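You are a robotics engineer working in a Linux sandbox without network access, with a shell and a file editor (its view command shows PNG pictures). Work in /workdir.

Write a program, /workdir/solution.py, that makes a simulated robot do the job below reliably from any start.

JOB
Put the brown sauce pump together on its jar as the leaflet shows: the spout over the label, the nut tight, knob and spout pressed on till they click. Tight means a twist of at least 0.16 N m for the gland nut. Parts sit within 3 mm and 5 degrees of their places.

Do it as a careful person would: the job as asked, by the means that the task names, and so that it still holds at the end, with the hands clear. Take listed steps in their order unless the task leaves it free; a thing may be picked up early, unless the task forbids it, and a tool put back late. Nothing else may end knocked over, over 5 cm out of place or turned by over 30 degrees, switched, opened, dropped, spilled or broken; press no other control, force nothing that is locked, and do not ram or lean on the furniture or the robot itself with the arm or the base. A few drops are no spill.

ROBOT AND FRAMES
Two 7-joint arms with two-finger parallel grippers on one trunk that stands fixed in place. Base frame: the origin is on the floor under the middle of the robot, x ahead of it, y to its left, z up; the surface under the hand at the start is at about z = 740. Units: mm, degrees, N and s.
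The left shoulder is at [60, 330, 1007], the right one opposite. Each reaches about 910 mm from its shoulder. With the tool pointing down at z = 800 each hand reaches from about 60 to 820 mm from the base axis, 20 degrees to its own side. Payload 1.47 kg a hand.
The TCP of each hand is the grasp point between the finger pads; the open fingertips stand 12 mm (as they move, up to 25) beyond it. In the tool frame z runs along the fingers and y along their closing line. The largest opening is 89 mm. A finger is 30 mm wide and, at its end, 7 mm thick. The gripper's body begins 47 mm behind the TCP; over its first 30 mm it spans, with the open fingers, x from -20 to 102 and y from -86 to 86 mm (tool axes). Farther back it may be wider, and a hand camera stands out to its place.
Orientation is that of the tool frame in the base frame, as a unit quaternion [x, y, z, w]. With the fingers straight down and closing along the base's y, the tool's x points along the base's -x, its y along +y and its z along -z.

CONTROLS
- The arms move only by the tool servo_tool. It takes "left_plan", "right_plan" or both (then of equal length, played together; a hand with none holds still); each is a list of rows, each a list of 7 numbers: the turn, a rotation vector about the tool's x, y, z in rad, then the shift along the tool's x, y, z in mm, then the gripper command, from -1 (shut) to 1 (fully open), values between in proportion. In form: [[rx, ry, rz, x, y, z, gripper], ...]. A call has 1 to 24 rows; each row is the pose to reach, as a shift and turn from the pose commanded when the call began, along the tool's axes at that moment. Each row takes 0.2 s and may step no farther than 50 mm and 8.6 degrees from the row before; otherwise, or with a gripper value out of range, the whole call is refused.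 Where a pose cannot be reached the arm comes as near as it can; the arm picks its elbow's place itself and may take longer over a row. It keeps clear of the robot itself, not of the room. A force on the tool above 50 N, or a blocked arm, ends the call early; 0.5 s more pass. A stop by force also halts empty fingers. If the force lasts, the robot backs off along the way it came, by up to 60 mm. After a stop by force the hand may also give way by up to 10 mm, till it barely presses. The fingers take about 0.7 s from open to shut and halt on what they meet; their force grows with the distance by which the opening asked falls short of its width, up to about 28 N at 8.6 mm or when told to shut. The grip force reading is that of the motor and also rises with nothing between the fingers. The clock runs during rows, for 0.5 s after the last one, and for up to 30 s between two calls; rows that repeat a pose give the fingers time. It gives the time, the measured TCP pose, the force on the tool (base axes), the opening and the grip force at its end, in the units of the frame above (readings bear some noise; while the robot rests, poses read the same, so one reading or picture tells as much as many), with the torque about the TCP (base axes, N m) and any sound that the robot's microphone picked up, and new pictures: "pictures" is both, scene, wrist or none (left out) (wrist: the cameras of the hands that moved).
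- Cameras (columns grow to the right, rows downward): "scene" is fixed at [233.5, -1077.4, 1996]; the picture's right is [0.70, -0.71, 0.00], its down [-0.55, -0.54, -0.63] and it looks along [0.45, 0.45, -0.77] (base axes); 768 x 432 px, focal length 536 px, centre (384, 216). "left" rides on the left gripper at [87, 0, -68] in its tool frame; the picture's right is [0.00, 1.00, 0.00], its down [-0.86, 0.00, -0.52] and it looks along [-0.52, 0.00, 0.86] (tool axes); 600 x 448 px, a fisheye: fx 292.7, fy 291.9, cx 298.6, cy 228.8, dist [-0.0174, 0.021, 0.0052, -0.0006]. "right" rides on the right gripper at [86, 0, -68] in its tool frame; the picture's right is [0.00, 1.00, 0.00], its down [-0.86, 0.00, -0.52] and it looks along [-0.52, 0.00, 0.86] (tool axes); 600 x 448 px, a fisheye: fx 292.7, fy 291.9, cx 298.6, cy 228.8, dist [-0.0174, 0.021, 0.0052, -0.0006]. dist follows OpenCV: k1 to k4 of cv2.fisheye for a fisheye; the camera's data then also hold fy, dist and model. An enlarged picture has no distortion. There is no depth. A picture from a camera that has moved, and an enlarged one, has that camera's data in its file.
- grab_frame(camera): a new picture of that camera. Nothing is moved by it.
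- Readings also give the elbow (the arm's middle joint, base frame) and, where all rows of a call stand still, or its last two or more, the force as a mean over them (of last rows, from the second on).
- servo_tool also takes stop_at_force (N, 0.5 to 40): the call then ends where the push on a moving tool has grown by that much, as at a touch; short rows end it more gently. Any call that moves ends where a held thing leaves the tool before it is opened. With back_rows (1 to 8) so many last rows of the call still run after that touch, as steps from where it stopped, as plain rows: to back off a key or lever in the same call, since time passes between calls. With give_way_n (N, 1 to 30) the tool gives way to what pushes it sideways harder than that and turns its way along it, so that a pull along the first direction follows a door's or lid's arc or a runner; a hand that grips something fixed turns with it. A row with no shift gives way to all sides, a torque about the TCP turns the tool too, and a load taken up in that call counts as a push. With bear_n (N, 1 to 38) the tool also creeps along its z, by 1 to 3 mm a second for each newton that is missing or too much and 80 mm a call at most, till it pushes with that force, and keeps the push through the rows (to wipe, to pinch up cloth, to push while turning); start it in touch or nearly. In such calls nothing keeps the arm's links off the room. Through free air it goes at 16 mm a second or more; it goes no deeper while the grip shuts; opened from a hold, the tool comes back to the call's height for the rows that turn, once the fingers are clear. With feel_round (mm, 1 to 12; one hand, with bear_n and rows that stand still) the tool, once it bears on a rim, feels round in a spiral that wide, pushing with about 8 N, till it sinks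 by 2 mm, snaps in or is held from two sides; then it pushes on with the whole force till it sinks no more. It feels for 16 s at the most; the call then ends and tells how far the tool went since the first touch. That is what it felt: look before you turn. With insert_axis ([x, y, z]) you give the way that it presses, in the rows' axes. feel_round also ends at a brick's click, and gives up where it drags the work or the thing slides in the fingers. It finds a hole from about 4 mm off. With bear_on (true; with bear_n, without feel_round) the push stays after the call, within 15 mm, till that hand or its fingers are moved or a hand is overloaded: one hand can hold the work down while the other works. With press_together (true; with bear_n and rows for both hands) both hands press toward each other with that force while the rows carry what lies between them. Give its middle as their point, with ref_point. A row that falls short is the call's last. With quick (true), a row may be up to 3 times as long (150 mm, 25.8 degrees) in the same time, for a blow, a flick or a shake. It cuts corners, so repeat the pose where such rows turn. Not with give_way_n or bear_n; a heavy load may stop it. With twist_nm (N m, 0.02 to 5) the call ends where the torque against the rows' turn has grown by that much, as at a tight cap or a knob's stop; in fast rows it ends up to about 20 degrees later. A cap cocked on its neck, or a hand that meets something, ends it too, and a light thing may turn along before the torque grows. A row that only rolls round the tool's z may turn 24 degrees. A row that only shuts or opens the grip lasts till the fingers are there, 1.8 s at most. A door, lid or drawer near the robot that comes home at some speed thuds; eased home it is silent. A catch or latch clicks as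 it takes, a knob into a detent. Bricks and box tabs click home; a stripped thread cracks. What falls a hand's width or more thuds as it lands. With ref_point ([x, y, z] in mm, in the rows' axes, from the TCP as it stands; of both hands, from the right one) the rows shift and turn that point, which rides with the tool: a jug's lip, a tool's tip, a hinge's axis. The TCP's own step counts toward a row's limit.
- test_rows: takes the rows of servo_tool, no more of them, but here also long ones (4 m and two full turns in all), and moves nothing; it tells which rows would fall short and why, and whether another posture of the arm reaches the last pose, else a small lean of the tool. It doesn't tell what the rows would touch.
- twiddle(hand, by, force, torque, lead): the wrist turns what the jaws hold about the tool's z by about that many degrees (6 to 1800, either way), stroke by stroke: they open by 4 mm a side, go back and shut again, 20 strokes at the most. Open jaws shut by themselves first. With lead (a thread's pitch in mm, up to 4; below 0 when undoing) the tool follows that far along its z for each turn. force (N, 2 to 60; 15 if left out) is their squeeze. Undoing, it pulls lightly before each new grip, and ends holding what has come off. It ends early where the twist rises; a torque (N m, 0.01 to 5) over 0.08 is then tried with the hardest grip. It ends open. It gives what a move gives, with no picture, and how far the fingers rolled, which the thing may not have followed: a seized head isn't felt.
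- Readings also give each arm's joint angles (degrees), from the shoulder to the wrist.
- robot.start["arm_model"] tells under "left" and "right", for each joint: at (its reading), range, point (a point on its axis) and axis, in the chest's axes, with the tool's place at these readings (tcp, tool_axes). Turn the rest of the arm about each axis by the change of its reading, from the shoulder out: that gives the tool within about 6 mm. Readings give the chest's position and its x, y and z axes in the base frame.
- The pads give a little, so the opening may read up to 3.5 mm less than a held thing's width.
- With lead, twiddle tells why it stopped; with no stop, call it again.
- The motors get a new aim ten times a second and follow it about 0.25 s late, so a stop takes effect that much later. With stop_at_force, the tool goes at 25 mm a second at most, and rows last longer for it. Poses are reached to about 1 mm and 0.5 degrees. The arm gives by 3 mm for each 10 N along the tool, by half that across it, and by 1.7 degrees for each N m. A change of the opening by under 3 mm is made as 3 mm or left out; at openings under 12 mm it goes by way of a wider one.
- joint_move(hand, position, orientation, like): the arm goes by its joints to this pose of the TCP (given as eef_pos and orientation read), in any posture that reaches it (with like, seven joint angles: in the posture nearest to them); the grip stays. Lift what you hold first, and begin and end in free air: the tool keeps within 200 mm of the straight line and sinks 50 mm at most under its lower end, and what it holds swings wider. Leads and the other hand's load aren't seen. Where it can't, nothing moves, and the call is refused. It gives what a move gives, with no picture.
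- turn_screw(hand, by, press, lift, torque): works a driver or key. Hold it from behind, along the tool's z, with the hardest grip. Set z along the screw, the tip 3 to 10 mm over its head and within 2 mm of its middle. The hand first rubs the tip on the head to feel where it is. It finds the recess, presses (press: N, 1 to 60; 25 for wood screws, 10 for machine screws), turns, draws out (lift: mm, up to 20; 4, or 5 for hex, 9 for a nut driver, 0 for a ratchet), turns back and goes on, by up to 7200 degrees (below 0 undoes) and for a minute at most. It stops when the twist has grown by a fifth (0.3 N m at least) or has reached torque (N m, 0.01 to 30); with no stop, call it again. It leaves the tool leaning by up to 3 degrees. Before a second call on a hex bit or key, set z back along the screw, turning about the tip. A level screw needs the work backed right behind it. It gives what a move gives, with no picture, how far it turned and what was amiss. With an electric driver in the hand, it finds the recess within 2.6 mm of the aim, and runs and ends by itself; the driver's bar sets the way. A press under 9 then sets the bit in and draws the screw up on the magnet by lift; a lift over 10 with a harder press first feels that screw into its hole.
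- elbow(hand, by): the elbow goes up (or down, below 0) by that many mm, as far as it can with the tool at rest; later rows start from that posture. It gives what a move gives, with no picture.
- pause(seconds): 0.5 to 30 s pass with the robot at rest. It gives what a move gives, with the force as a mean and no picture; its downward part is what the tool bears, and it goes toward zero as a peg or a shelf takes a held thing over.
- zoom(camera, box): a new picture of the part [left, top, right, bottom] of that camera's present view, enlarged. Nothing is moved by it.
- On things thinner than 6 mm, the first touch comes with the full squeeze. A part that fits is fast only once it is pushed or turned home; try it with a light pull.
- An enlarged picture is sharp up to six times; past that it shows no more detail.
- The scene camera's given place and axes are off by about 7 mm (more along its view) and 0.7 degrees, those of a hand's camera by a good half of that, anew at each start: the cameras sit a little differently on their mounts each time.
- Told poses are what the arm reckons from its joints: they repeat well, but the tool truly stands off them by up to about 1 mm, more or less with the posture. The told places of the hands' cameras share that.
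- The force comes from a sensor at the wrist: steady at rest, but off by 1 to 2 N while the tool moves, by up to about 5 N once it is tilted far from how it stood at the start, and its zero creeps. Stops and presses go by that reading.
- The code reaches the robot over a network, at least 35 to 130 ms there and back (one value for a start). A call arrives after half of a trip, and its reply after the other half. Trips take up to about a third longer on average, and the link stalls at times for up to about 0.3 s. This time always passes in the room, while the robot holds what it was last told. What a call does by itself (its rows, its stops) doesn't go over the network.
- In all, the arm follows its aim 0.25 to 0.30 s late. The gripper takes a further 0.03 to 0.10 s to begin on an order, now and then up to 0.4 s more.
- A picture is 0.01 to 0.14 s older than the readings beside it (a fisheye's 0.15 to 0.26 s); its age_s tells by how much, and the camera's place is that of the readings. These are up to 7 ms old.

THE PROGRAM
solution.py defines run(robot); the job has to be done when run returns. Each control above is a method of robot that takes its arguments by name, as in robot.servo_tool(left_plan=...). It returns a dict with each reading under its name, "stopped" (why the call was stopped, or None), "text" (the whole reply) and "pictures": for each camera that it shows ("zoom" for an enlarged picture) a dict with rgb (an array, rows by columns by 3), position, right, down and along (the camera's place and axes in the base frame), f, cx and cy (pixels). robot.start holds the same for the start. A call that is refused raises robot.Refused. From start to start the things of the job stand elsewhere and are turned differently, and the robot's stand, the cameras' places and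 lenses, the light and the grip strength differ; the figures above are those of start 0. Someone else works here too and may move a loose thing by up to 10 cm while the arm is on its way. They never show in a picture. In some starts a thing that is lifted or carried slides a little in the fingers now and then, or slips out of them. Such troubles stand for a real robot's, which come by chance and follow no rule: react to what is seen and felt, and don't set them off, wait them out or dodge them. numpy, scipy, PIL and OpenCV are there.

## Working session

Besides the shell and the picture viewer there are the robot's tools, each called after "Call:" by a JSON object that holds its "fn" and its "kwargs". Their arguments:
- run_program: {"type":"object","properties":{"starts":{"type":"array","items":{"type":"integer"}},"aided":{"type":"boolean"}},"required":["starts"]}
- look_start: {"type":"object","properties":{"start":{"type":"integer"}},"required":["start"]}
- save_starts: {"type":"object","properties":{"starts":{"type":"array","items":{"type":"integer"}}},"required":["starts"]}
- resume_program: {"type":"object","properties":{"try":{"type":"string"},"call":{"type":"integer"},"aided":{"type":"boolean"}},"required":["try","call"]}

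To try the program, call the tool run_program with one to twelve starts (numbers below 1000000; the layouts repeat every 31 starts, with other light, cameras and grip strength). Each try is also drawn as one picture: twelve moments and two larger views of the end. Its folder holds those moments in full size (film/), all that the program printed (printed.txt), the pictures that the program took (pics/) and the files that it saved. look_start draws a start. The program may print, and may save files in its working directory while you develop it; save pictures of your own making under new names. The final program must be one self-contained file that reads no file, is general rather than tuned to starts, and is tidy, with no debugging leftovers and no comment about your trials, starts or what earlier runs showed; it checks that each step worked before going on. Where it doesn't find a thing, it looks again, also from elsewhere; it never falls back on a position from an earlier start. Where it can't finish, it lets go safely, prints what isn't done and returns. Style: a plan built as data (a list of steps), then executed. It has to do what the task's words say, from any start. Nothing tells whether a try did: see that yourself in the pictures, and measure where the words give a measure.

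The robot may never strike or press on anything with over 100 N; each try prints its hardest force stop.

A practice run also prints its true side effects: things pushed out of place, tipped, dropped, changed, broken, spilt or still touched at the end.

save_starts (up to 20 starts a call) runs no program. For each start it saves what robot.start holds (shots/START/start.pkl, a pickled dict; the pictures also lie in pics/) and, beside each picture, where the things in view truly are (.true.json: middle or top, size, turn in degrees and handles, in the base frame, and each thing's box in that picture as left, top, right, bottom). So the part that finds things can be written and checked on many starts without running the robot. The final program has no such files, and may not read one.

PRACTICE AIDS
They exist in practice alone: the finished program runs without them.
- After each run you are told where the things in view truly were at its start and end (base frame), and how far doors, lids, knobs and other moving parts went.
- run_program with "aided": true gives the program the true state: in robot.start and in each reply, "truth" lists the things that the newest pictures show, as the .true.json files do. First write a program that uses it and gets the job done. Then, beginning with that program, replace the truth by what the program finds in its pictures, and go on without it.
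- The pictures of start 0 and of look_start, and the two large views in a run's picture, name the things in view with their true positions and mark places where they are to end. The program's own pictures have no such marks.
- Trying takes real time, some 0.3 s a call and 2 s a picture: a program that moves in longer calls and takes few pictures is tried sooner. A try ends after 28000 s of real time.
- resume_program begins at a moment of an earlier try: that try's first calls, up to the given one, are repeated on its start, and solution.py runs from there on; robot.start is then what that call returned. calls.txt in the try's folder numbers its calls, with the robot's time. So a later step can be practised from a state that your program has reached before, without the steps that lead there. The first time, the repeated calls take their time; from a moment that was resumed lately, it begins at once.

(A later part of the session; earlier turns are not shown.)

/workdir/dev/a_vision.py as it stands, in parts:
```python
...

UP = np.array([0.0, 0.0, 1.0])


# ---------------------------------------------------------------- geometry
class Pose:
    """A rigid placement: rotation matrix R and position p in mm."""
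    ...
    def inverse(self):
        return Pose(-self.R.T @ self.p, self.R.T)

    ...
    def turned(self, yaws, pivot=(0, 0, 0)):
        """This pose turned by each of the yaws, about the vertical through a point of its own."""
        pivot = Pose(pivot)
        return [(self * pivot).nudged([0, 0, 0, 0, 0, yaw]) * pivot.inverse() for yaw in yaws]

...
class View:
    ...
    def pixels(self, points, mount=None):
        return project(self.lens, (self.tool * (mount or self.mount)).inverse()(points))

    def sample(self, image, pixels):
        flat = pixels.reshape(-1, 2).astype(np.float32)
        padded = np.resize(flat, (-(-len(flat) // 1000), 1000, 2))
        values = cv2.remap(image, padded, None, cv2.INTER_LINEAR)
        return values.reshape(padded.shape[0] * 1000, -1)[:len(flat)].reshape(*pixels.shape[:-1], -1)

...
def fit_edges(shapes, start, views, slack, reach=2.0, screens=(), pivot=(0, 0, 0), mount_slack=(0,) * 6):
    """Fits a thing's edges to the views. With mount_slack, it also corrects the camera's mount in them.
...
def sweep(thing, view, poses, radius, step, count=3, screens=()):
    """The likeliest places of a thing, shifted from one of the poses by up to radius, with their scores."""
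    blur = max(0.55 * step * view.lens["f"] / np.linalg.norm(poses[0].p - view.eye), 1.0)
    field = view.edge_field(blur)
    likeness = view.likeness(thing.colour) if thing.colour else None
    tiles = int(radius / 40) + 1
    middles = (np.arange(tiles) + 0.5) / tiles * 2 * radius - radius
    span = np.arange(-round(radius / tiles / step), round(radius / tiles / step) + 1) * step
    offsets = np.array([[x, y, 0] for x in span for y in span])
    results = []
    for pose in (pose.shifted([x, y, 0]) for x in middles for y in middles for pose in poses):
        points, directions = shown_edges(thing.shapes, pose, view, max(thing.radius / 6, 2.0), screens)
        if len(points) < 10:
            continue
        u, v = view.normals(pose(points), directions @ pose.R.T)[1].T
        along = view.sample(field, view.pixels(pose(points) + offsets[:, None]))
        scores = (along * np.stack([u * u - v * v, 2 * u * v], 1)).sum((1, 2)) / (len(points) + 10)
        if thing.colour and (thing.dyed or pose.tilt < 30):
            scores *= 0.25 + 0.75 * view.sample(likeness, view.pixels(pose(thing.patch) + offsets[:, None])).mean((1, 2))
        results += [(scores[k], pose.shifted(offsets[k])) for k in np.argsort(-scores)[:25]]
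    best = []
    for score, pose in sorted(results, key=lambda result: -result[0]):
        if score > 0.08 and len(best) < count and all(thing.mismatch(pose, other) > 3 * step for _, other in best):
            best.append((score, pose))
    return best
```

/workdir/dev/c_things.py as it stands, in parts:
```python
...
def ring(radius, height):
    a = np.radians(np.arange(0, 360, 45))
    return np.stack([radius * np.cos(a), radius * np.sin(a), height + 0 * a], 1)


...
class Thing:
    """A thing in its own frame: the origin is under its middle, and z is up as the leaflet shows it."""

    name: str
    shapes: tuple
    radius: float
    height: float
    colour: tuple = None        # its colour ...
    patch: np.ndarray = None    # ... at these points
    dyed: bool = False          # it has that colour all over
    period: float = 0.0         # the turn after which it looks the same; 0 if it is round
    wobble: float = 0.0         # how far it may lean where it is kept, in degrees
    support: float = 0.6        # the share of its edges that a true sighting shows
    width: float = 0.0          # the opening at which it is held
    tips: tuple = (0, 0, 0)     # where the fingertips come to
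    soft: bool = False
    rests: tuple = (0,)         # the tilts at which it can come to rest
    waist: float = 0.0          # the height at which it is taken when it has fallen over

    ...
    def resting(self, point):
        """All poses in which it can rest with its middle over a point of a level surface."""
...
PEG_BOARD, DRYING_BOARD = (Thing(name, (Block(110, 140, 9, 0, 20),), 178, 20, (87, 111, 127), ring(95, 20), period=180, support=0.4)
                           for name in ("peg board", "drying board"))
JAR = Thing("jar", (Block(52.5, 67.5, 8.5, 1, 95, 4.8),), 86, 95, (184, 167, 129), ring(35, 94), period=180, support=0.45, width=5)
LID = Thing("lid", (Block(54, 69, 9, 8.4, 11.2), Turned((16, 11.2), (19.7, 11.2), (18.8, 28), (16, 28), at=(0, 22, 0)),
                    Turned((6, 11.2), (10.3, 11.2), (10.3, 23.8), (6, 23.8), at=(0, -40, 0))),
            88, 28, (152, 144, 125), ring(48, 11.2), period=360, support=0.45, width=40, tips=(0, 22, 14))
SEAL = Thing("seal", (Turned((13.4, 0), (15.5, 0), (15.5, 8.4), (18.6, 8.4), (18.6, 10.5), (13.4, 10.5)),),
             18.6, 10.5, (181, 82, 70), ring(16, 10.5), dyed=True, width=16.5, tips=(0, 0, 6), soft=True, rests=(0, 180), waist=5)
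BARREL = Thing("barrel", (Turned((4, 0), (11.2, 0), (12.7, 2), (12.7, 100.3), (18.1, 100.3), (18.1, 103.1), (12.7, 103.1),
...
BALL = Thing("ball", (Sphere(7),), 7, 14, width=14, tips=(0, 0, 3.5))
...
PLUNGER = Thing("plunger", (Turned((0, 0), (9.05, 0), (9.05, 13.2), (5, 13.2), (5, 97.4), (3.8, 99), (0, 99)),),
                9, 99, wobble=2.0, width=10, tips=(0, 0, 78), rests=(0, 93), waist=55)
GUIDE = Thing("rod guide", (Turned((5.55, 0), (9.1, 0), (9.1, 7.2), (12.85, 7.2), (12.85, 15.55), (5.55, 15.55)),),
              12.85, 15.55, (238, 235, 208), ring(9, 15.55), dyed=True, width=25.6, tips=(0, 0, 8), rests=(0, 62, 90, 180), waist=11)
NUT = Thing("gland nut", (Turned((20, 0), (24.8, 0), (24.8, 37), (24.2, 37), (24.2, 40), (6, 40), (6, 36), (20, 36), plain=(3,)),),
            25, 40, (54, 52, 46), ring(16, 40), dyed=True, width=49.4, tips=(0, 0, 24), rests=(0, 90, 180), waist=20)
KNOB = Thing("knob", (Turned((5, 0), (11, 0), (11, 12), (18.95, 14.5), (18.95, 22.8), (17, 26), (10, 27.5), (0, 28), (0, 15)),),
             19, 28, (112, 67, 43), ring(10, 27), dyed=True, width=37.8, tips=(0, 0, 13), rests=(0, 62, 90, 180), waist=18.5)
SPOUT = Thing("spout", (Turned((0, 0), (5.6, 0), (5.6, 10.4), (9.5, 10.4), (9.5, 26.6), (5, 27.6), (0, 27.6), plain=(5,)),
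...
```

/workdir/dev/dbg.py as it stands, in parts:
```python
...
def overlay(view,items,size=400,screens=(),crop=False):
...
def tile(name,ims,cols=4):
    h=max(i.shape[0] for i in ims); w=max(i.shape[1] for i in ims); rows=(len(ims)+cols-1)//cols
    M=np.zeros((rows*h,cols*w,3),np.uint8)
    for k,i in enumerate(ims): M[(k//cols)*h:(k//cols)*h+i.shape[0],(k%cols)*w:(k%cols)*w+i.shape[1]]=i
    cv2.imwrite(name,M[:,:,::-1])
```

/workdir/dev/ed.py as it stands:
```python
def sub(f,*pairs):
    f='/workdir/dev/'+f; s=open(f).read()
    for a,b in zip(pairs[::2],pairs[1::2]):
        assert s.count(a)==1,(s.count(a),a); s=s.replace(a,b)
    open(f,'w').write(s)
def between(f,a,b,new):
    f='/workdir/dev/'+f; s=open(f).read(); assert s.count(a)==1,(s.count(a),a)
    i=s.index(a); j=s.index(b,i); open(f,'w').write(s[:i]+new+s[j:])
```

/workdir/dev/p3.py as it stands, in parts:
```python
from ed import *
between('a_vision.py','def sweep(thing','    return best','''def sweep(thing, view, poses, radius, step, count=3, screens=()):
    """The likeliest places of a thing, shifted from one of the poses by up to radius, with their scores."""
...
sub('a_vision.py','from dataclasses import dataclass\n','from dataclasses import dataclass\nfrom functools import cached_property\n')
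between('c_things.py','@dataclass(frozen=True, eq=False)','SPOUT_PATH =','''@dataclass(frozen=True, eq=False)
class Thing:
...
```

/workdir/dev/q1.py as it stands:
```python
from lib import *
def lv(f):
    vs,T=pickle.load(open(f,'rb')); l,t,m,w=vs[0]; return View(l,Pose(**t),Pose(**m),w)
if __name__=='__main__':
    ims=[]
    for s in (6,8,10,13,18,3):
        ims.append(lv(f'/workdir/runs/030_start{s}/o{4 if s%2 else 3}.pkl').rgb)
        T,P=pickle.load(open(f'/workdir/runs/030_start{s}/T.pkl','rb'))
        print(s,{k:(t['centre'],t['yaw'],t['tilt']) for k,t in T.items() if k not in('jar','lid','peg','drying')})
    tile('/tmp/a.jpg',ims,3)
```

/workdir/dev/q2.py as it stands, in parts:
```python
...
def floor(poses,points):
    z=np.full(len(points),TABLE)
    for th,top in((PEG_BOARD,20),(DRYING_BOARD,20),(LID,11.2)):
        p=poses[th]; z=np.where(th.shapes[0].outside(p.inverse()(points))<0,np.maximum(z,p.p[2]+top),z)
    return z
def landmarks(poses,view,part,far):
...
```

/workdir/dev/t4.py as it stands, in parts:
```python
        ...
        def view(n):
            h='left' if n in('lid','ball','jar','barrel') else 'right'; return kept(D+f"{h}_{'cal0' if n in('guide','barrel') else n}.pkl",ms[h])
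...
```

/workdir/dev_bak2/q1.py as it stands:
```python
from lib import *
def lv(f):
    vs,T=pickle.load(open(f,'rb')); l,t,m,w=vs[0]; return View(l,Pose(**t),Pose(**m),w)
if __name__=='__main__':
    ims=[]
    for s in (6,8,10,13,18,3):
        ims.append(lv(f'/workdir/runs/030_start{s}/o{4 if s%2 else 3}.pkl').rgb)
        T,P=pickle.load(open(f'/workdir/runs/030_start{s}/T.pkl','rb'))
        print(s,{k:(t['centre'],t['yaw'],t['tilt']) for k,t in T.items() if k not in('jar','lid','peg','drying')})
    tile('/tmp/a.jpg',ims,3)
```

View /tmp/c.jpg

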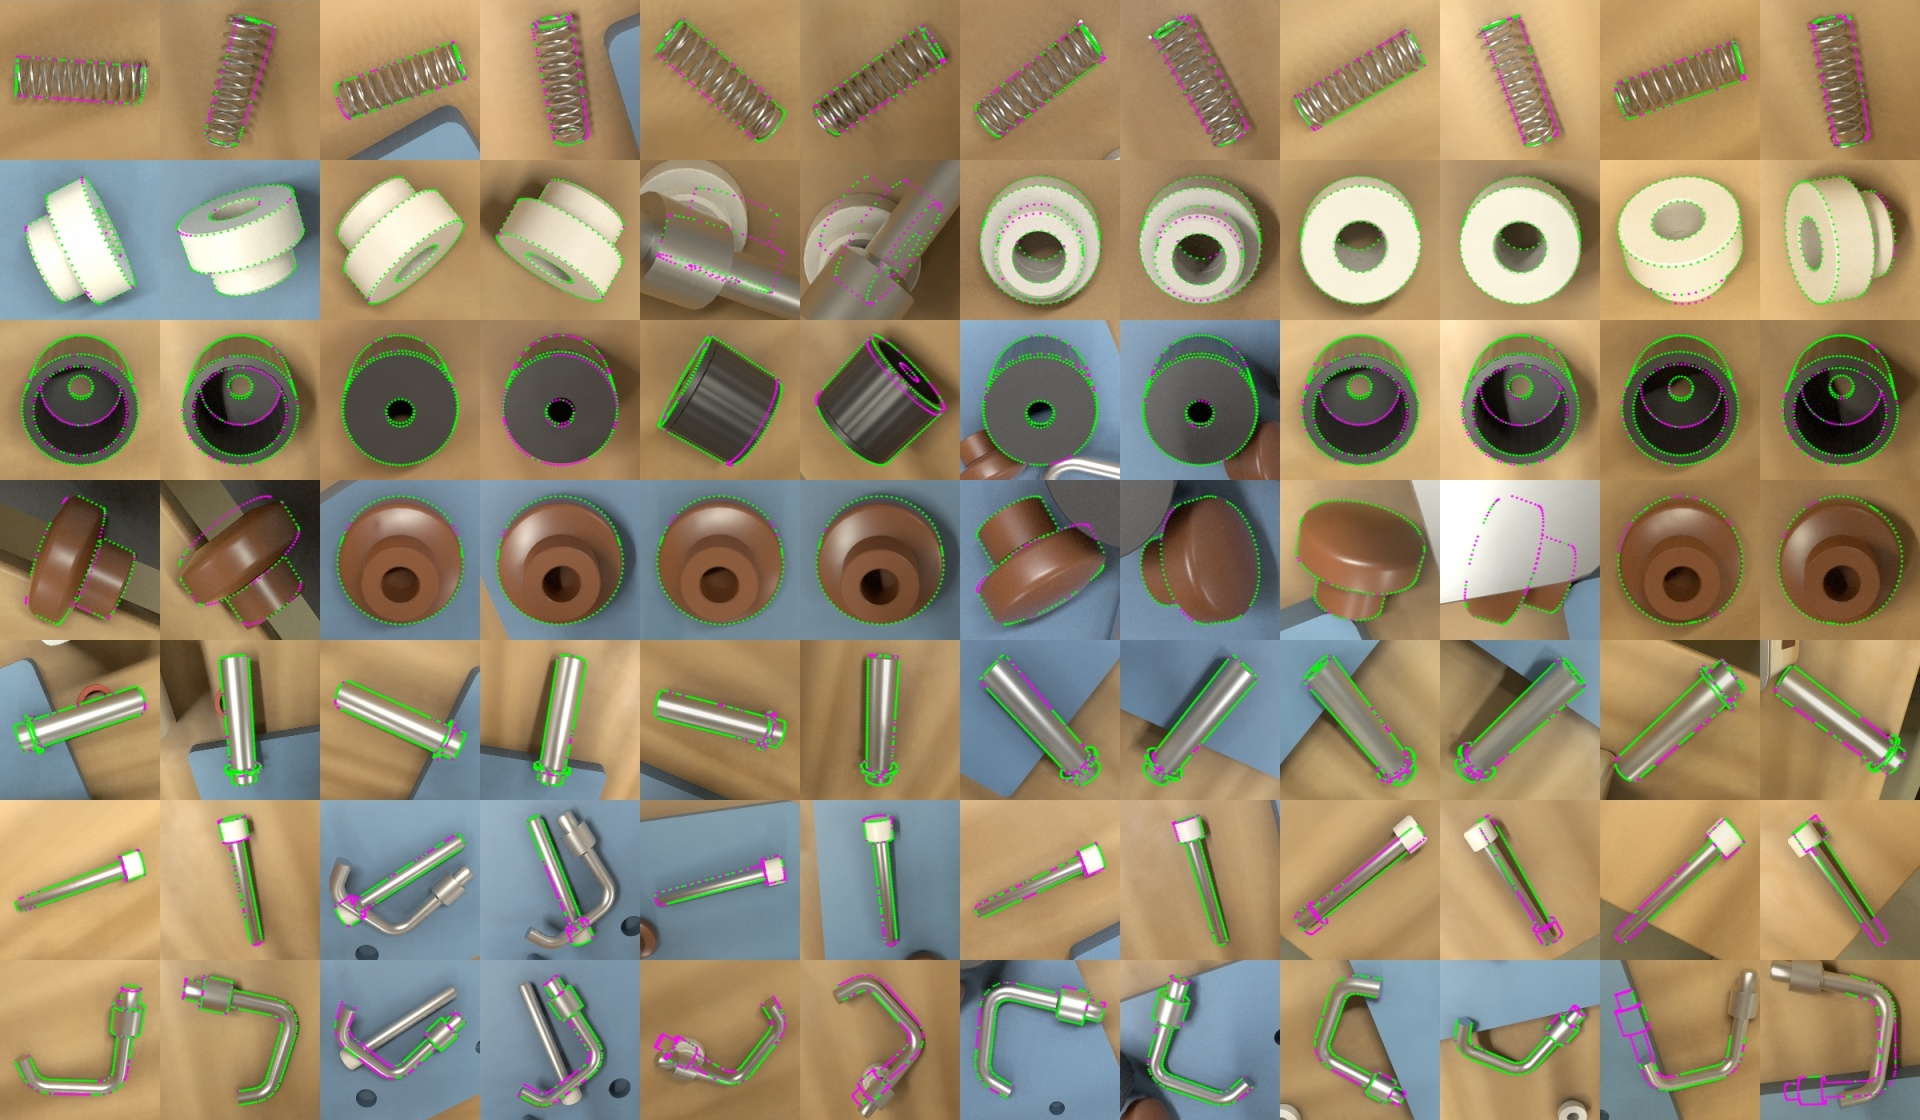

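```bash
cd /workdir/dev; cat > p4.py <<'E'
from ed import *
sub('a_vision.py','''        if thing.colour and (thing.dyed or pose.tilt < 30):
            scores *= 0.25 + 0.75 * view.sample(likeness, view.pixels(pose(thing.patch) + offsets[:, None])).mean((1, 2))
''','''        patch = thing.patch if pose.tilt < FALLEN else thing.flank
        if patch is not None:
            scores *= 0.25 + 0.75 * view.sample(likeness, view.pixels(pose(patch) + offsets[:, None])).mean((1, 2))
''','UP = np.array([0.0, 0.0, 1.0])\n','UP = np.array([0.0, 0.0, 1.0])\nFALLEN = 28.0  # a thing that tilts more than this no longer stands\n')
sub('c_things.py','''    patch: np.ndarray = None    # ... at these points
    dyed: bool = False          # it has that colour all over
''','''    patch: np.ndarray = None    # ... at these points where it stands
    flank: np.ndarray = None    # ... and at these where it has fallen over
''','ring(16, 10.5), dyed=True,','ring(16, 10.5), ring(16, 5),','ring(9, 15.55), dyed=True,','ring(9, 15.55), ring(8, 11),','ring(16, 40), dyed=True,','ring(16, 40),',
'ring(10, 27), dyed=True,','ring(10, 27), ring(10, 18),','9, 99, wobble=2.0','9, 99, (238, 235, 208), flank=ring(5, 6.5), wobble=2.0')
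E
python3 p4.py
cat > q4.py <<'E'
from q2 import *
def settle(th,views,point,poses):
    R=[]
    cands=sweep(th,views[0],th.resting(point),18,1.5,6)
    for sc,pose in cands:
        f=fit_edges(th.shapes,pose,views,[3,3,0,0,0,0 if th is BALL else 6],2.5,pivot=th.middle); R.append((f,sc,'F',f.count*(f.support-0.35)))
        if th is BALL: continue
        for n,reach in((1,2.5),(2,3.0),(3,2.5)):
            f=fit_edges(th.shapes,pose,views[:n],[3,3,1 if n==1 else 6,6,6,6],reach,pivot=th.middle); pose=f.pose
        pts=pose(th.points); air=(pts[:,2]-floor(poses,pts)).min()
        R.append((f,sc,'%.0f'%air,f.count*(f.support-0.35-0.06-0.01*min(abs(air),10))))
    return sorted(R,key=lambda r:-r[3])
if __name__=='__main__':
  ims=[]
  for n in sys.argv[2:]:
   for s in (6,8,10,13,18,3):
    T,P=pickle.load(open(f'/workdir/runs/030_start{s}/T.pkl','rb')); poses={t:Pose(**P[t.name]) for t in(PEG_BOARD,DRYING_BOARD,LID,JAR)}
    try: V=[lv(f'/workdir/runs/030_start{s}/c_{n}_{k}.pkl') for k in range(3)]
    except FileNotFoundError: continue
    c=np.array(T[n]['centre']); th=TH[n]; t=time.time(); p=c+[4,-5,0]; p[2]=floor(poses,p[None])[0]
    R=settle(th,V,p,poses)
    print(s,n,T[n]['tilt'],'%.1fs'%(time.time()-t),' '.join(f"{m:.0f}:{f.support:.2f}/{a:.2f}[{k}]({np.linalg.norm(f.pose(th.middle)-c):.0f},{f.pose.tilt:.0f})" for f,a,k,m in R[:4]),flush=True)
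    if R: ims+=[overlay(V[k],[(th.shapes,R[0][0].pose)],200,crop=True) for k in(0,2)]
  tile(sys.argv[1],ims,12)
E
(python3 q4.py /tmp/a.jpg seal ball spring guide nut > /tmp/o1 & python3 q4.py /tmp/b.jpg knob barrel plunger spout > /tmp/o2; wait); cat /tmp/o1 /tmp/o2
cd /workdir/runs; for c in confirm see_held see_host; do for n in lid seal barrel ball spring plunger guide nut knob spout; do echo -n "$c $n: "; for d in 026_* 028_*; do grep -h " $c $n " $d/log.txt | awk '{if($7>m[$3])m[$3]=$7} END{for(k in m)print m[k]}'; done | sort -n | awk '{a[NR]=$1} END{print NR, a[1],a[2],a[3],"..",a[int(NR/2)+1],"..",a[NR]}'; done; done
```

```text
6 seal 11 0.5s 12:0.45/0.13[-2](2,12) -2:0.35/0.13[F](3,0) -81:0.26/0.09[F](4,180) -124:0.33/0.09[6](7,169)
8 seal 0 1.0s 358:0.96/0.38[F](1,0) 325:0.96/0.38[-0](1,1) 36:0.53/0.27[8](9,178) 25:0.38/0.23[F](3,180)
10 seal 180 1.0s 512:0.94/0.25[F](1,180) 456:0.94/0.25[0](1,180) 133:0.50/0.15[F](4,180) 101:0.52/0.23[F](3,0)
13 seal 0 1.0s 372:0.98/0.50[F](0,0) 367:0.97/0.17[F](0,0) 339:0.99/0.50[1](1,1) 35:0.53/0.37[8](10,174)
18 seal 180 1.0s 473:0.90/0.39[F](1,180) 432:0.91/0.39[-0](1,180) 150:0.67/0.23[-0](1,0) 112:0.54/0.43[F](3,0)
3 seal 0 1.6s 357:0.96/0.32[F](0,0) 280:0.89/0.32[-0](1,1) 39:0.53/0.26[8](9,176) 36:0.39/0.26[F](3,180)
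6 ball 3 0.1s 25:0.61/0.33[F](1,0) 21:0.57/0.44[F](2,0)
8 ball 1 0.1s 22:0.58/0.41[F](3,0) 15:0.51/0.26[F](2,0)
10 ball 3 0.1s 23:0.59/0.39[F](3,0) 17:0.53/0.28[F](2,0) -16:0.19/0.12[F](6,0)
13 ball 2 0.1s 60:0.98/0.34[F](0,0) 24:0.60/0.44[F](2,0) 9:0.45/0.15[F](4,0)
18 ball 5 0.1s 55:0.93/0.44[F](0,0) 9:0.45/0.13[F](4,0) 3:0.39/0.14[F](4,0) -16:0.19/0.13[F](13,0)
3 ball 124 0.1s 10:0.76/0.27[F](3,0) 8:0.68/0.40[F](2,0) -0:0.00/0.21[F](21,0) -0:0.00/0.21[F](18,0)
6 spring 90 1.4s 28:0.42/0.19[F](2,90) 20:0.40/0.19[F](4,90) -14:0.45/0.19[-8](6,95) -23:0.43/0.19[-7](7,86)
8 spring 90 1.3s 101:0.56/0.35[F](0,90) 99:0.56/0.33[F](0,90) 65:0.48/0.30[F](3,90) 64:0.56/0.35[-2](1,88)
10 spring 90 1.2s 80:0.53/0.30[F](0,90) 54:0.48/0.23[F](1,90) 48:0.56/0.30[-4](2,95) 43:0.55/0.23[-4](2,85)
13 spring 90 1.3s 97:0.55/0.28[F](1,90) 87:0.53/0.36[F](0,90) 46:0.53/0.31[-2](2,91) 42:0.44/0.31[F](2,90)
18 spring 90 1.3s 63:0.49/0.44[F](2,90) 54:0.46/0.29[F](1,90) 50:0.60/0.44[-7](4,82) 3:0.36/0.27[F](20,90)
3 spring 90 1.3s 44:0.45/0.34[F](2,90) 39:0.44/0.39[F](2,90) 31:0.42/0.42[F](2,90) 31:0.51/0.42[-4](4,89)
6 guide 90 1.5s 212:0.87/0.42[F](1,90) 212:0.87/0.38[F](1,90) 201:0.91/0.38[-0](1,90) 200:0.90/0.36[-1](1,90)
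8 guide 62 1.5s 218:0.96/0.32[-1](2,62) 217:0.95/0.52[-1](2,62) 209:0.86/0.32[F](2,62) 208:0.86/0.52[F](2,62)
10 guide 180 1.5s 40:0.45/0.22[F](7,62) 38:0.59/0.19[-7](7,1) 37:0.44/0.16[F](5,62) 34:0.45/0.19[F](2,0)
13 guide 180 1.6s 295:0.89/0.66[F](0,180) 264:0.89/0.66[-0](0,179) 132:0.73/0.66[F](1,0) 123:0.83/0.66[-7](7,1)
18 guide 0 1.5s 172:0.84/0.83[F](0,0) 147:0.83/0.83[-0](0,0) 63:0.60/0.39[-2](5,38) 30:0.43/0.54[F](4,62)
3 guide 62 1.4s 228:0.93/0.56[F](1,62) 228:0.93/0.39[F](1,62) 203:0.94/0.39[-0](1,61) 202:0.93/0.56[-0](1,61)
6 nut 180 1.8s 452:0.75/0.72[F](1,180) 398:0.77/0.72[-1](1,180) 331:0.72/0.39[F](1,0) 284:0.73/0.39[0](1,1)
8 nut 0 1.8s 377:0.77/0.68[F](1,0) 348:0.81/0.68[1](1,1) 130:0.46/0.44[F](1,180) 91:0.51/0.44[-2](1,179)
10 nut 90 1.7s 266:0.68/0.45[F](1,90) 264:0.68/0.38[F](1,90) 249:0.73/0.45[-0](1,90) 196:0.60/0.60[F](1,90)
13 nut 0 1.8s 399:0.80/0.60[F](1,0) 364:0.82/0.60[0](1,1) 89:0.50/0.42[-1](1,179) 83:0.42/0.42[F](1,180)
18 nut 180 1.8s 410:0.71/0.79[F](1,180) 336:0.71/0.79[-0](1,180) 235:0.61/0.46[F](0,0) 209:0.65/0.46[1](1,1)
3 nut 180 1.8s 474:0.77/0.68[F](0,180) 397:0.76/0.68[-0](0,180) -79:0.28/0.33[F](5,180) -114:0.21/0.33[F](7,90)
6 knob 101 1.4s 75:0.56/0.29[F](4,90) 57:0.51/0.17[F](4,90) 52:0.63/0.17[-9](6,86) 43:0.61/0.29[-8](6,86)
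8 knob 180 1.4s 378:0.91/0.42[F](1,180) 336:0.92/0.42[-1](1,180) 120:0.96/0.47[-11](11,1) 88:0.83/0.40[-15](12,29)
10 knob 180 1.4s 319:0.90/0.46[-2](2,180) 318:0.82/0.46[F](1,180) 121:0.96/0.54[-12](12,1) 112:0.93/0.41[-15](12,31)
13 knob 62 1.5s 122:0.77/0.25[-2](1,62) 118:0.76/0.40[-2](1,62) 89:0.60/0.40[F](0,62) 89:0.60/0.25[F](0,62)
18 knob 78 1.4s 22:0.57/0.35[-15](2,82) 21:0.57/0.28[-15](2,82) 2:0.35/0.35[F](1,90) -4:0.34/0.28[F](1,90)
3 knob 180 1.5s 307:0.81/0.39[F](1,180) 275:0.82/0.39[-0](1,180) 86:0.83/0.26[-13](10,33) 83:0.82/0.32[-11](11,2)
6 barrel 79 2.1s 399:0.85/0.28[-0](1,79) 388:0.84/0.26[-0](1,79) -88:0.26/0.28[F](16,87) -93:0.25/0.26[F](15,87)
8 barrel 75 2.0s 318:0.76/0.26[0](0,76) -12:0.46/0.23[-6](13,102) -44:0.30/0.26[F](11,87) -91:0.38/0.22[-6](11,75)
10 barrel 87 2.0s 373:0.74/0.28[F](1,87) 319:0.75/0.28[-0](1,86) 131:0.58/0.29[-3](1,85) 46:0.51/0.26[-5](14,93)
13 barrel 90 1.9s 331:0.78/0.28[-1](1,90) 330:0.78/0.40[-1](1,90) -24:0.39/0.26[-1](15,90) -51:0.29/0.40[F](4,87)
18 barrel 101 2.0s 318:0.72/0.29[0](1,101) 316:0.72/0.25[0](1,101) 102:0.51/0.25[0](2,100) 5:0.36/0.25[F](10,87)
3 barrel 87 2.1s 328:0.66/0.28[F](1,87) 318:0.65/0.25[F](1,87) 205:0.70/0.28[-85](0,86) 193:0.69/0.25[-89](0,86)
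6 plunger 93 1.7s 183:0.74/0.46[-0](1,93) 152:0.68/0.39[-1](1,91) 61:0.59/0.41[-7](3,98) 49:0.44/0.46[F](2,93)
8 plunger 93 1.7s 68:0.54/0.40[-1](1,93) 68:0.54/0.30[-1](1,93) 52:0.44/0.40[F](2,93) 32:0.49/0.27[2](3,93)
10 plunger 93 1.6s 76:0.48/0.44[F](2,93) 68:0.47/0.33[F](2,93) 66:0.56/0.33[-4](2,90) 10:0.37/0.30[F](6,93)
13 plunger 93 1.7s 148:0.61/0.38[F](1,93) 145:0.69/0.38[-3](1,90) 143:0.69/0.47[-3](1,90) 56:0.45/0.47[F](2,93)
18 plunger 93 1.6s 90:0.51/0.59[F](1,93) 36:0.41/0.33[F](2,93) 31:0.41/0.42[F](2,93) 26:0.40/0.34[F](5,93)
3 plunger 94 1.6s 5:0.50/0.42[-8](8,91) 5:0.36/0.38[F](3,93) 4:0.36/0.42[F](3,93) 3:0.50/0.29[-9](8,90)
6 spout 96 4.0s 245:0.66/0.28[F](1,96) 235:0.65/0.30[F](1,96) 213:0.69/0.30[-1](1,97) 84:0.53/0.28[-1](1,96)
8 spout 90 3.9s 58:0.50/0.23[-2](4,90) -29:0.31/0.23[F](9,96) -34:0.31/0.22[F](11,96) -51:0.36/0.22[-2](11,94)
10 spout 114 3.8s -37:0.30/0.24[F](10,96) -38:0.30/0.19[F](11,96) -73:0.26/0.21[F](12,96) -84:0.24/0.19[F](11,96)
13 spout 96 3.7s 296:0.74/0.37[F](1,96) 270:0.77/0.41[-0](1,96) 270:0.77/0.37[-0](1,96) 130:0.63/0.32[-5](3,96)
18 spout 98 3.8s 230:0.72/0.33[-0](1,98) 44:0.41/0.33[F](10,96) -17:0.33/0.27[F](10,96) -36:0.30/0.27[F](10,96)
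3 spout 98 3.9s -56:0.28/0.23[F](16,96) -69:0.25/0.22[F](13,96) -80:0.24/0.22[F](16,96) -89:0.23/0.26[F](15,96)
confirm lid: 22 0.75 0.76 0.78 .. 0.80 .. 0.83
confirm seal: 22 0.53 0.95 0.98 .. 0.99 .. 1.00
confirm barrel: 21 0.80 0.81 0.82 .. 0.85 .. 0.89
confirm ball: 0    ..  .. 
confirm spring: 0    ..  .. 
confirm plunger: 21 0.20 0.85 0.85 .. 0.89 .. 0.92
confirm guide: 21 0.93 0.94 0.96 .. 0.98 .. 1.00
confirm nut: 21 0.66 0.71 0.73 .. 0.86 .. 0.93
confirm knob: 19 0.97 0.97 0.98 .. 0.98 .. 1.00
confirm spout: 15 0.69 0.71 0.72 .. 0.79 .. 0.85
see_held lid: 22 0.44 0.48 0.56 .. 0.87 .. 0.90
see_held seal: 0    ..  .. 
see_held barrel: 21 0.73 0.76 0.79 .. 0.88 .. 0.92
see_held ball: 21 0.89 0.89 0.90 .. 0.93 .. 1.00
see_held spring: 21 0.71 0.78 0.80 .. 0.84 .. 0.91
see_held plunger: 21 0.48 0.79 0.80 .. 0.86 .. 0.90
see_held guide: 21 0.91 0.92 0.92 .. 0.97 .. 0.99
see_held nut: 21 0.85 0.86 0.86 .. 0.91 .. 0.95
see_held knob: 22 0.88 0.89 0.89 .. 0.94 .. 0.97
see_held spout: 15 0.79 0.86 0.86 .. 0.88 .. 0.92
see_host lid: 37 0.78 0.81 0.81 .. 0.84 .. 0.94
see_host seal: 21 0.75 0.95 0.96 .. 0.97 .. 0.99
see_host barrel: 84 0.84 0.86 0.86 .. 0.91 .. 0.96
see_host ball: 0    ..  .. 
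see_host spring: 0    ..  .. 
see_host plunger: 64 0.09 0.11 0.15 .. 0.91 .. 0.98
see_host guide: 0    ..  .. 
see_host nut: 0    ..  .. 
see_host knob: 0    ..  .. 
see_host spout: 0    ..  .. 
```

```bash
cd /workdir/runs; for n in jar lid seal barrel ball spring plunger guide nut knob spout; do echo -n "recognise $n: "; for d in 026_* 028_*; do grep -h " recognise $n " $d/log.txt | awk '{if($7>m[$3])m[$3]=$7} END{for(k in m)print m[k]}'; done | sort -n | awk '{a[NR]=$1} END{printf "%d: ",NR; for(i=1;i<=12;i++)printf "%s ",a[i]; print "..",a[int(NR/2)+1],"..",a[NR]}'; done
python3 - <<'E'
import glob,re,numpy as np,collections
D=collections.defaultdict(list)
for f in glob.glob('/workdir/runs/02[68]_*/log.txt'):
    for l in open(f):
        m=re.search(r'confirm (\w+) sup (\S+).* d \[(.*?)\] \[(.*?)\]',l)
        if m and float(m[2])>0.6: D[m[1]].append([np.hypot(*np.array(m[3].split(),float)[:2]),np.abs(np.array(m[4].split(),float)).max()])
for k,v in D.items(): print(k,np.sort(np.array(v)[:,0])[-4:].round(1),np.sort(np.array(v)[:,1])[-4:])
E
cd /workdir/dev; cat > q5.py <<'E'
from q2 import *
for s in (8,10,18,6):
    T,P=pickle.load(open(f'/workdir/runs/030_start{s}/T.pkl','rb')); poses={t:Pose(**P[t.name]) for t in(PEG_BOARD,DRYING_BOARD,LID,JAR)}
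    for k,b,n in((7,DRYING_BOARD,'drying'),(3,PEG_BOARD,'peg')):
        v=lv(f'/workdir/runs/030_start{s}/o{k}.pkl'); t=time.time()
        R=sweep(b,v,poses[b].turned(range(-45,46,3)),120,5,2); F=[fit_edges(b.shapes,p,[v],[5,5,0,0,0,3],6) for _,p in R]
        print(s,n,'%.1f'%(time.time()-t),[('%.2f %.2f'%(a,f.support),(f.pose.p-poses[b].p).round(),round(f.pose.yaw-poses[b].yaw,1)) for (a,_),f in zip(R,F)]); poses[b]=F[0].pose
        print('   ',[poses[b].inverse()(p)[:2].round().tolist() for a,p in landmarks(poses,v,None,900) if p[2]>750 and a>0.4])
E
python3 q5.py
```

```text
recognise jar: 130: 0.23 0.56 0.62 0.65 0.67 0.68 0.68 0.68 0.69 0.69 0.69 0.69 .. 0.83 .. 0.99
recognise lid: 237: 0.16 0.18 0.19 0.19 0.20 0.20 0.66 0.69 0.71 0.72 0.72 0.73 .. 0.80 .. 0.89
recognise seal: 22: 0.99 0.99 0.99 0.99 0.99 0.99 0.99 1.00 1.00 1.00 1.00 1.00 .. 1.00 .. 1.00
recognise barrel: 48: 0.64 0.69 0.71 0.71 0.71 0.73 0.73 0.74 0.75 0.75 0.75 0.76 .. 0.79 .. 0.88
recognise ball: 21: 0.72 0.75 0.75 0.78 0.78 0.81 0.84 0.84 0.84 0.88 0.91 0.91 .. 0.91 .. 1.00
recognise spring: 21: 0.74 0.75 0.76 0.78 0.79 0.81 0.82 0.83 0.83 0.84 0.85 0.86 .. 0.85 .. 0.92
recognise plunger: 23: 0.44 0.65 0.73 0.74 0.79 0.80 0.80 0.83 0.83 0.83 0.83 0.84 .. 0.84 .. 0.88
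recognise guide: 46: 0.97 0.98 0.98 0.98 0.98 0.98 0.98 0.98 0.98 0.98 0.98 0.98 .. 0.99 .. 1.00
recognise nut: 22: 0.84 0.84 0.84 0.85 0.86 0.87 0.87 0.88 0.88 0.88 0.89 0.89 .. 0.89 .. 0.95
recognise knob: 21: 0.93 0.94 0.94 0.94 0.94 0.94 0.94 0.94 0.94 0.96 0.96 0.96 .. 0.96 .. 0.99
recognise spout: 26: 0.11 0.14 0.15 0.15 0.20 0.20 0.21 0.24 0.31 0.31 0.89 0.92 .. 0.93 .. 0.98
lid [0.9 1.3 1.3 1.4] [0.5 0.8 0.9 1. ]
seal [1.  1.  1.1 1.7] [0. 0. 0. 0.]
barrel [0.9 1.  1.1 1.2] [0. 0. 0. 0.]
plunger [0.8 0.9 1.  1.1] [0.3 0.4 0.4 2. ]
guide [0.8 0.8 0.9 1.1] [0. 0. 0. 0.]
nut [1.2 1.4 1.5 3.7] [0. 0. 0. 0.]
knob [1.2 1.4 1.5 1.6] [0. 0. 0. 0.]
spout [1.  1.1 1.2 1.3] [1.  1.1 1.3 1.4]
8 drying 0.6 [('0.61 0.96', array([-3., -4.,  0.]), np.float64(0.2)), ('0.31 0.50', array([28., -4.,  0.]), np.float64(0.2))]
    [[110.0, -65.0], [50.0, -89.0], [-54.0, -100.0], [103.0, 135.0]]
8 peg 0.6 [('0.53 0.86', array([ 4., -0.,  0.]), np.float64(-0.3)), ('0.27 0.44', array([24.,  4.,  0.]), np.float64(-0.4))]
    [[64.0, -123.0], [-43.0, 66.0], [-57.0, 98.0], [59.0, 86.0], [31.0, 51.0], [24.0, 77.0], [37.0, -118.0], [25.0, 20.0], [57.0, 1.0]]
10 drying 0.6 [('0.67 1.00', array([-0.,  0.,  0.]), np.float64(0.2)), ('0.30 0.48', array([33.,  0.,  0.]), np.float64(0.1))]
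    [[51.0, -89.0], [-61.0, -89.0], [-37.0, -81.0], [-105.0, -137.0], [103.0, -137.0]]
10 peg 0.6 [('0.59 0.67', array([-14.,   3.,   0.]), np.float64(-0.9)), ('0.28 0.34', array([-42.,  10.,   0.]), np.float64(-0.9))]
    [[-83.0, -95.0], [36.0, -43.0], [57.0, 7.0], [20.0, -63.0], [-106.0, -137.0], [107.0, -137.0]]
18 drying 0.6 [('0.53 0.97', array([2., 0., 0.]), np.float64(-0.0)), ('0.27 0.62', array([-33.,   0.,   0.]), np.float64(-0.1))]
    [[50.0, -90.0], [-102.0, 18.0], [-50.0, -102.0], [106.0, 138.0]]
18 peg 0.6 [('0.46 0.94', array([ 4., -3.,  0.]), np.float64(-0.8)), ('0.25 0.50', array([36., -2.,  0.]), np.float64(-0.9))]
    [[-55.0, 101.0], [60.0, 85.0], [104.0, -25.0], [53.0, -3.0], [-106.0, 135.0]]
6 drying 0.6 [('0.54 1.00', array([-3.,  4.,  0.]), np.float64(-0.9)), ('0.30 0.51', array([41., -2.,  0.]), np.float64(-1.0))]
    [[83.0, 4.0], [50.0, -92.0], [-49.0, -101.0], [103.0, 136.0]]
6 peg 0.6 [('0.53 0.96', array([ 3., -6.,  0.]), np.float64(-0.5)), ('0.30 0.56', array([19., -6.,  0.]), np.float64(-0.5))]
    [[-81.0, -83.0], [-55.0, 101.0], [-102.0, -68.0], [10.0, 37.0], [61.0, 90.0], [54.0, -2.0]]
```

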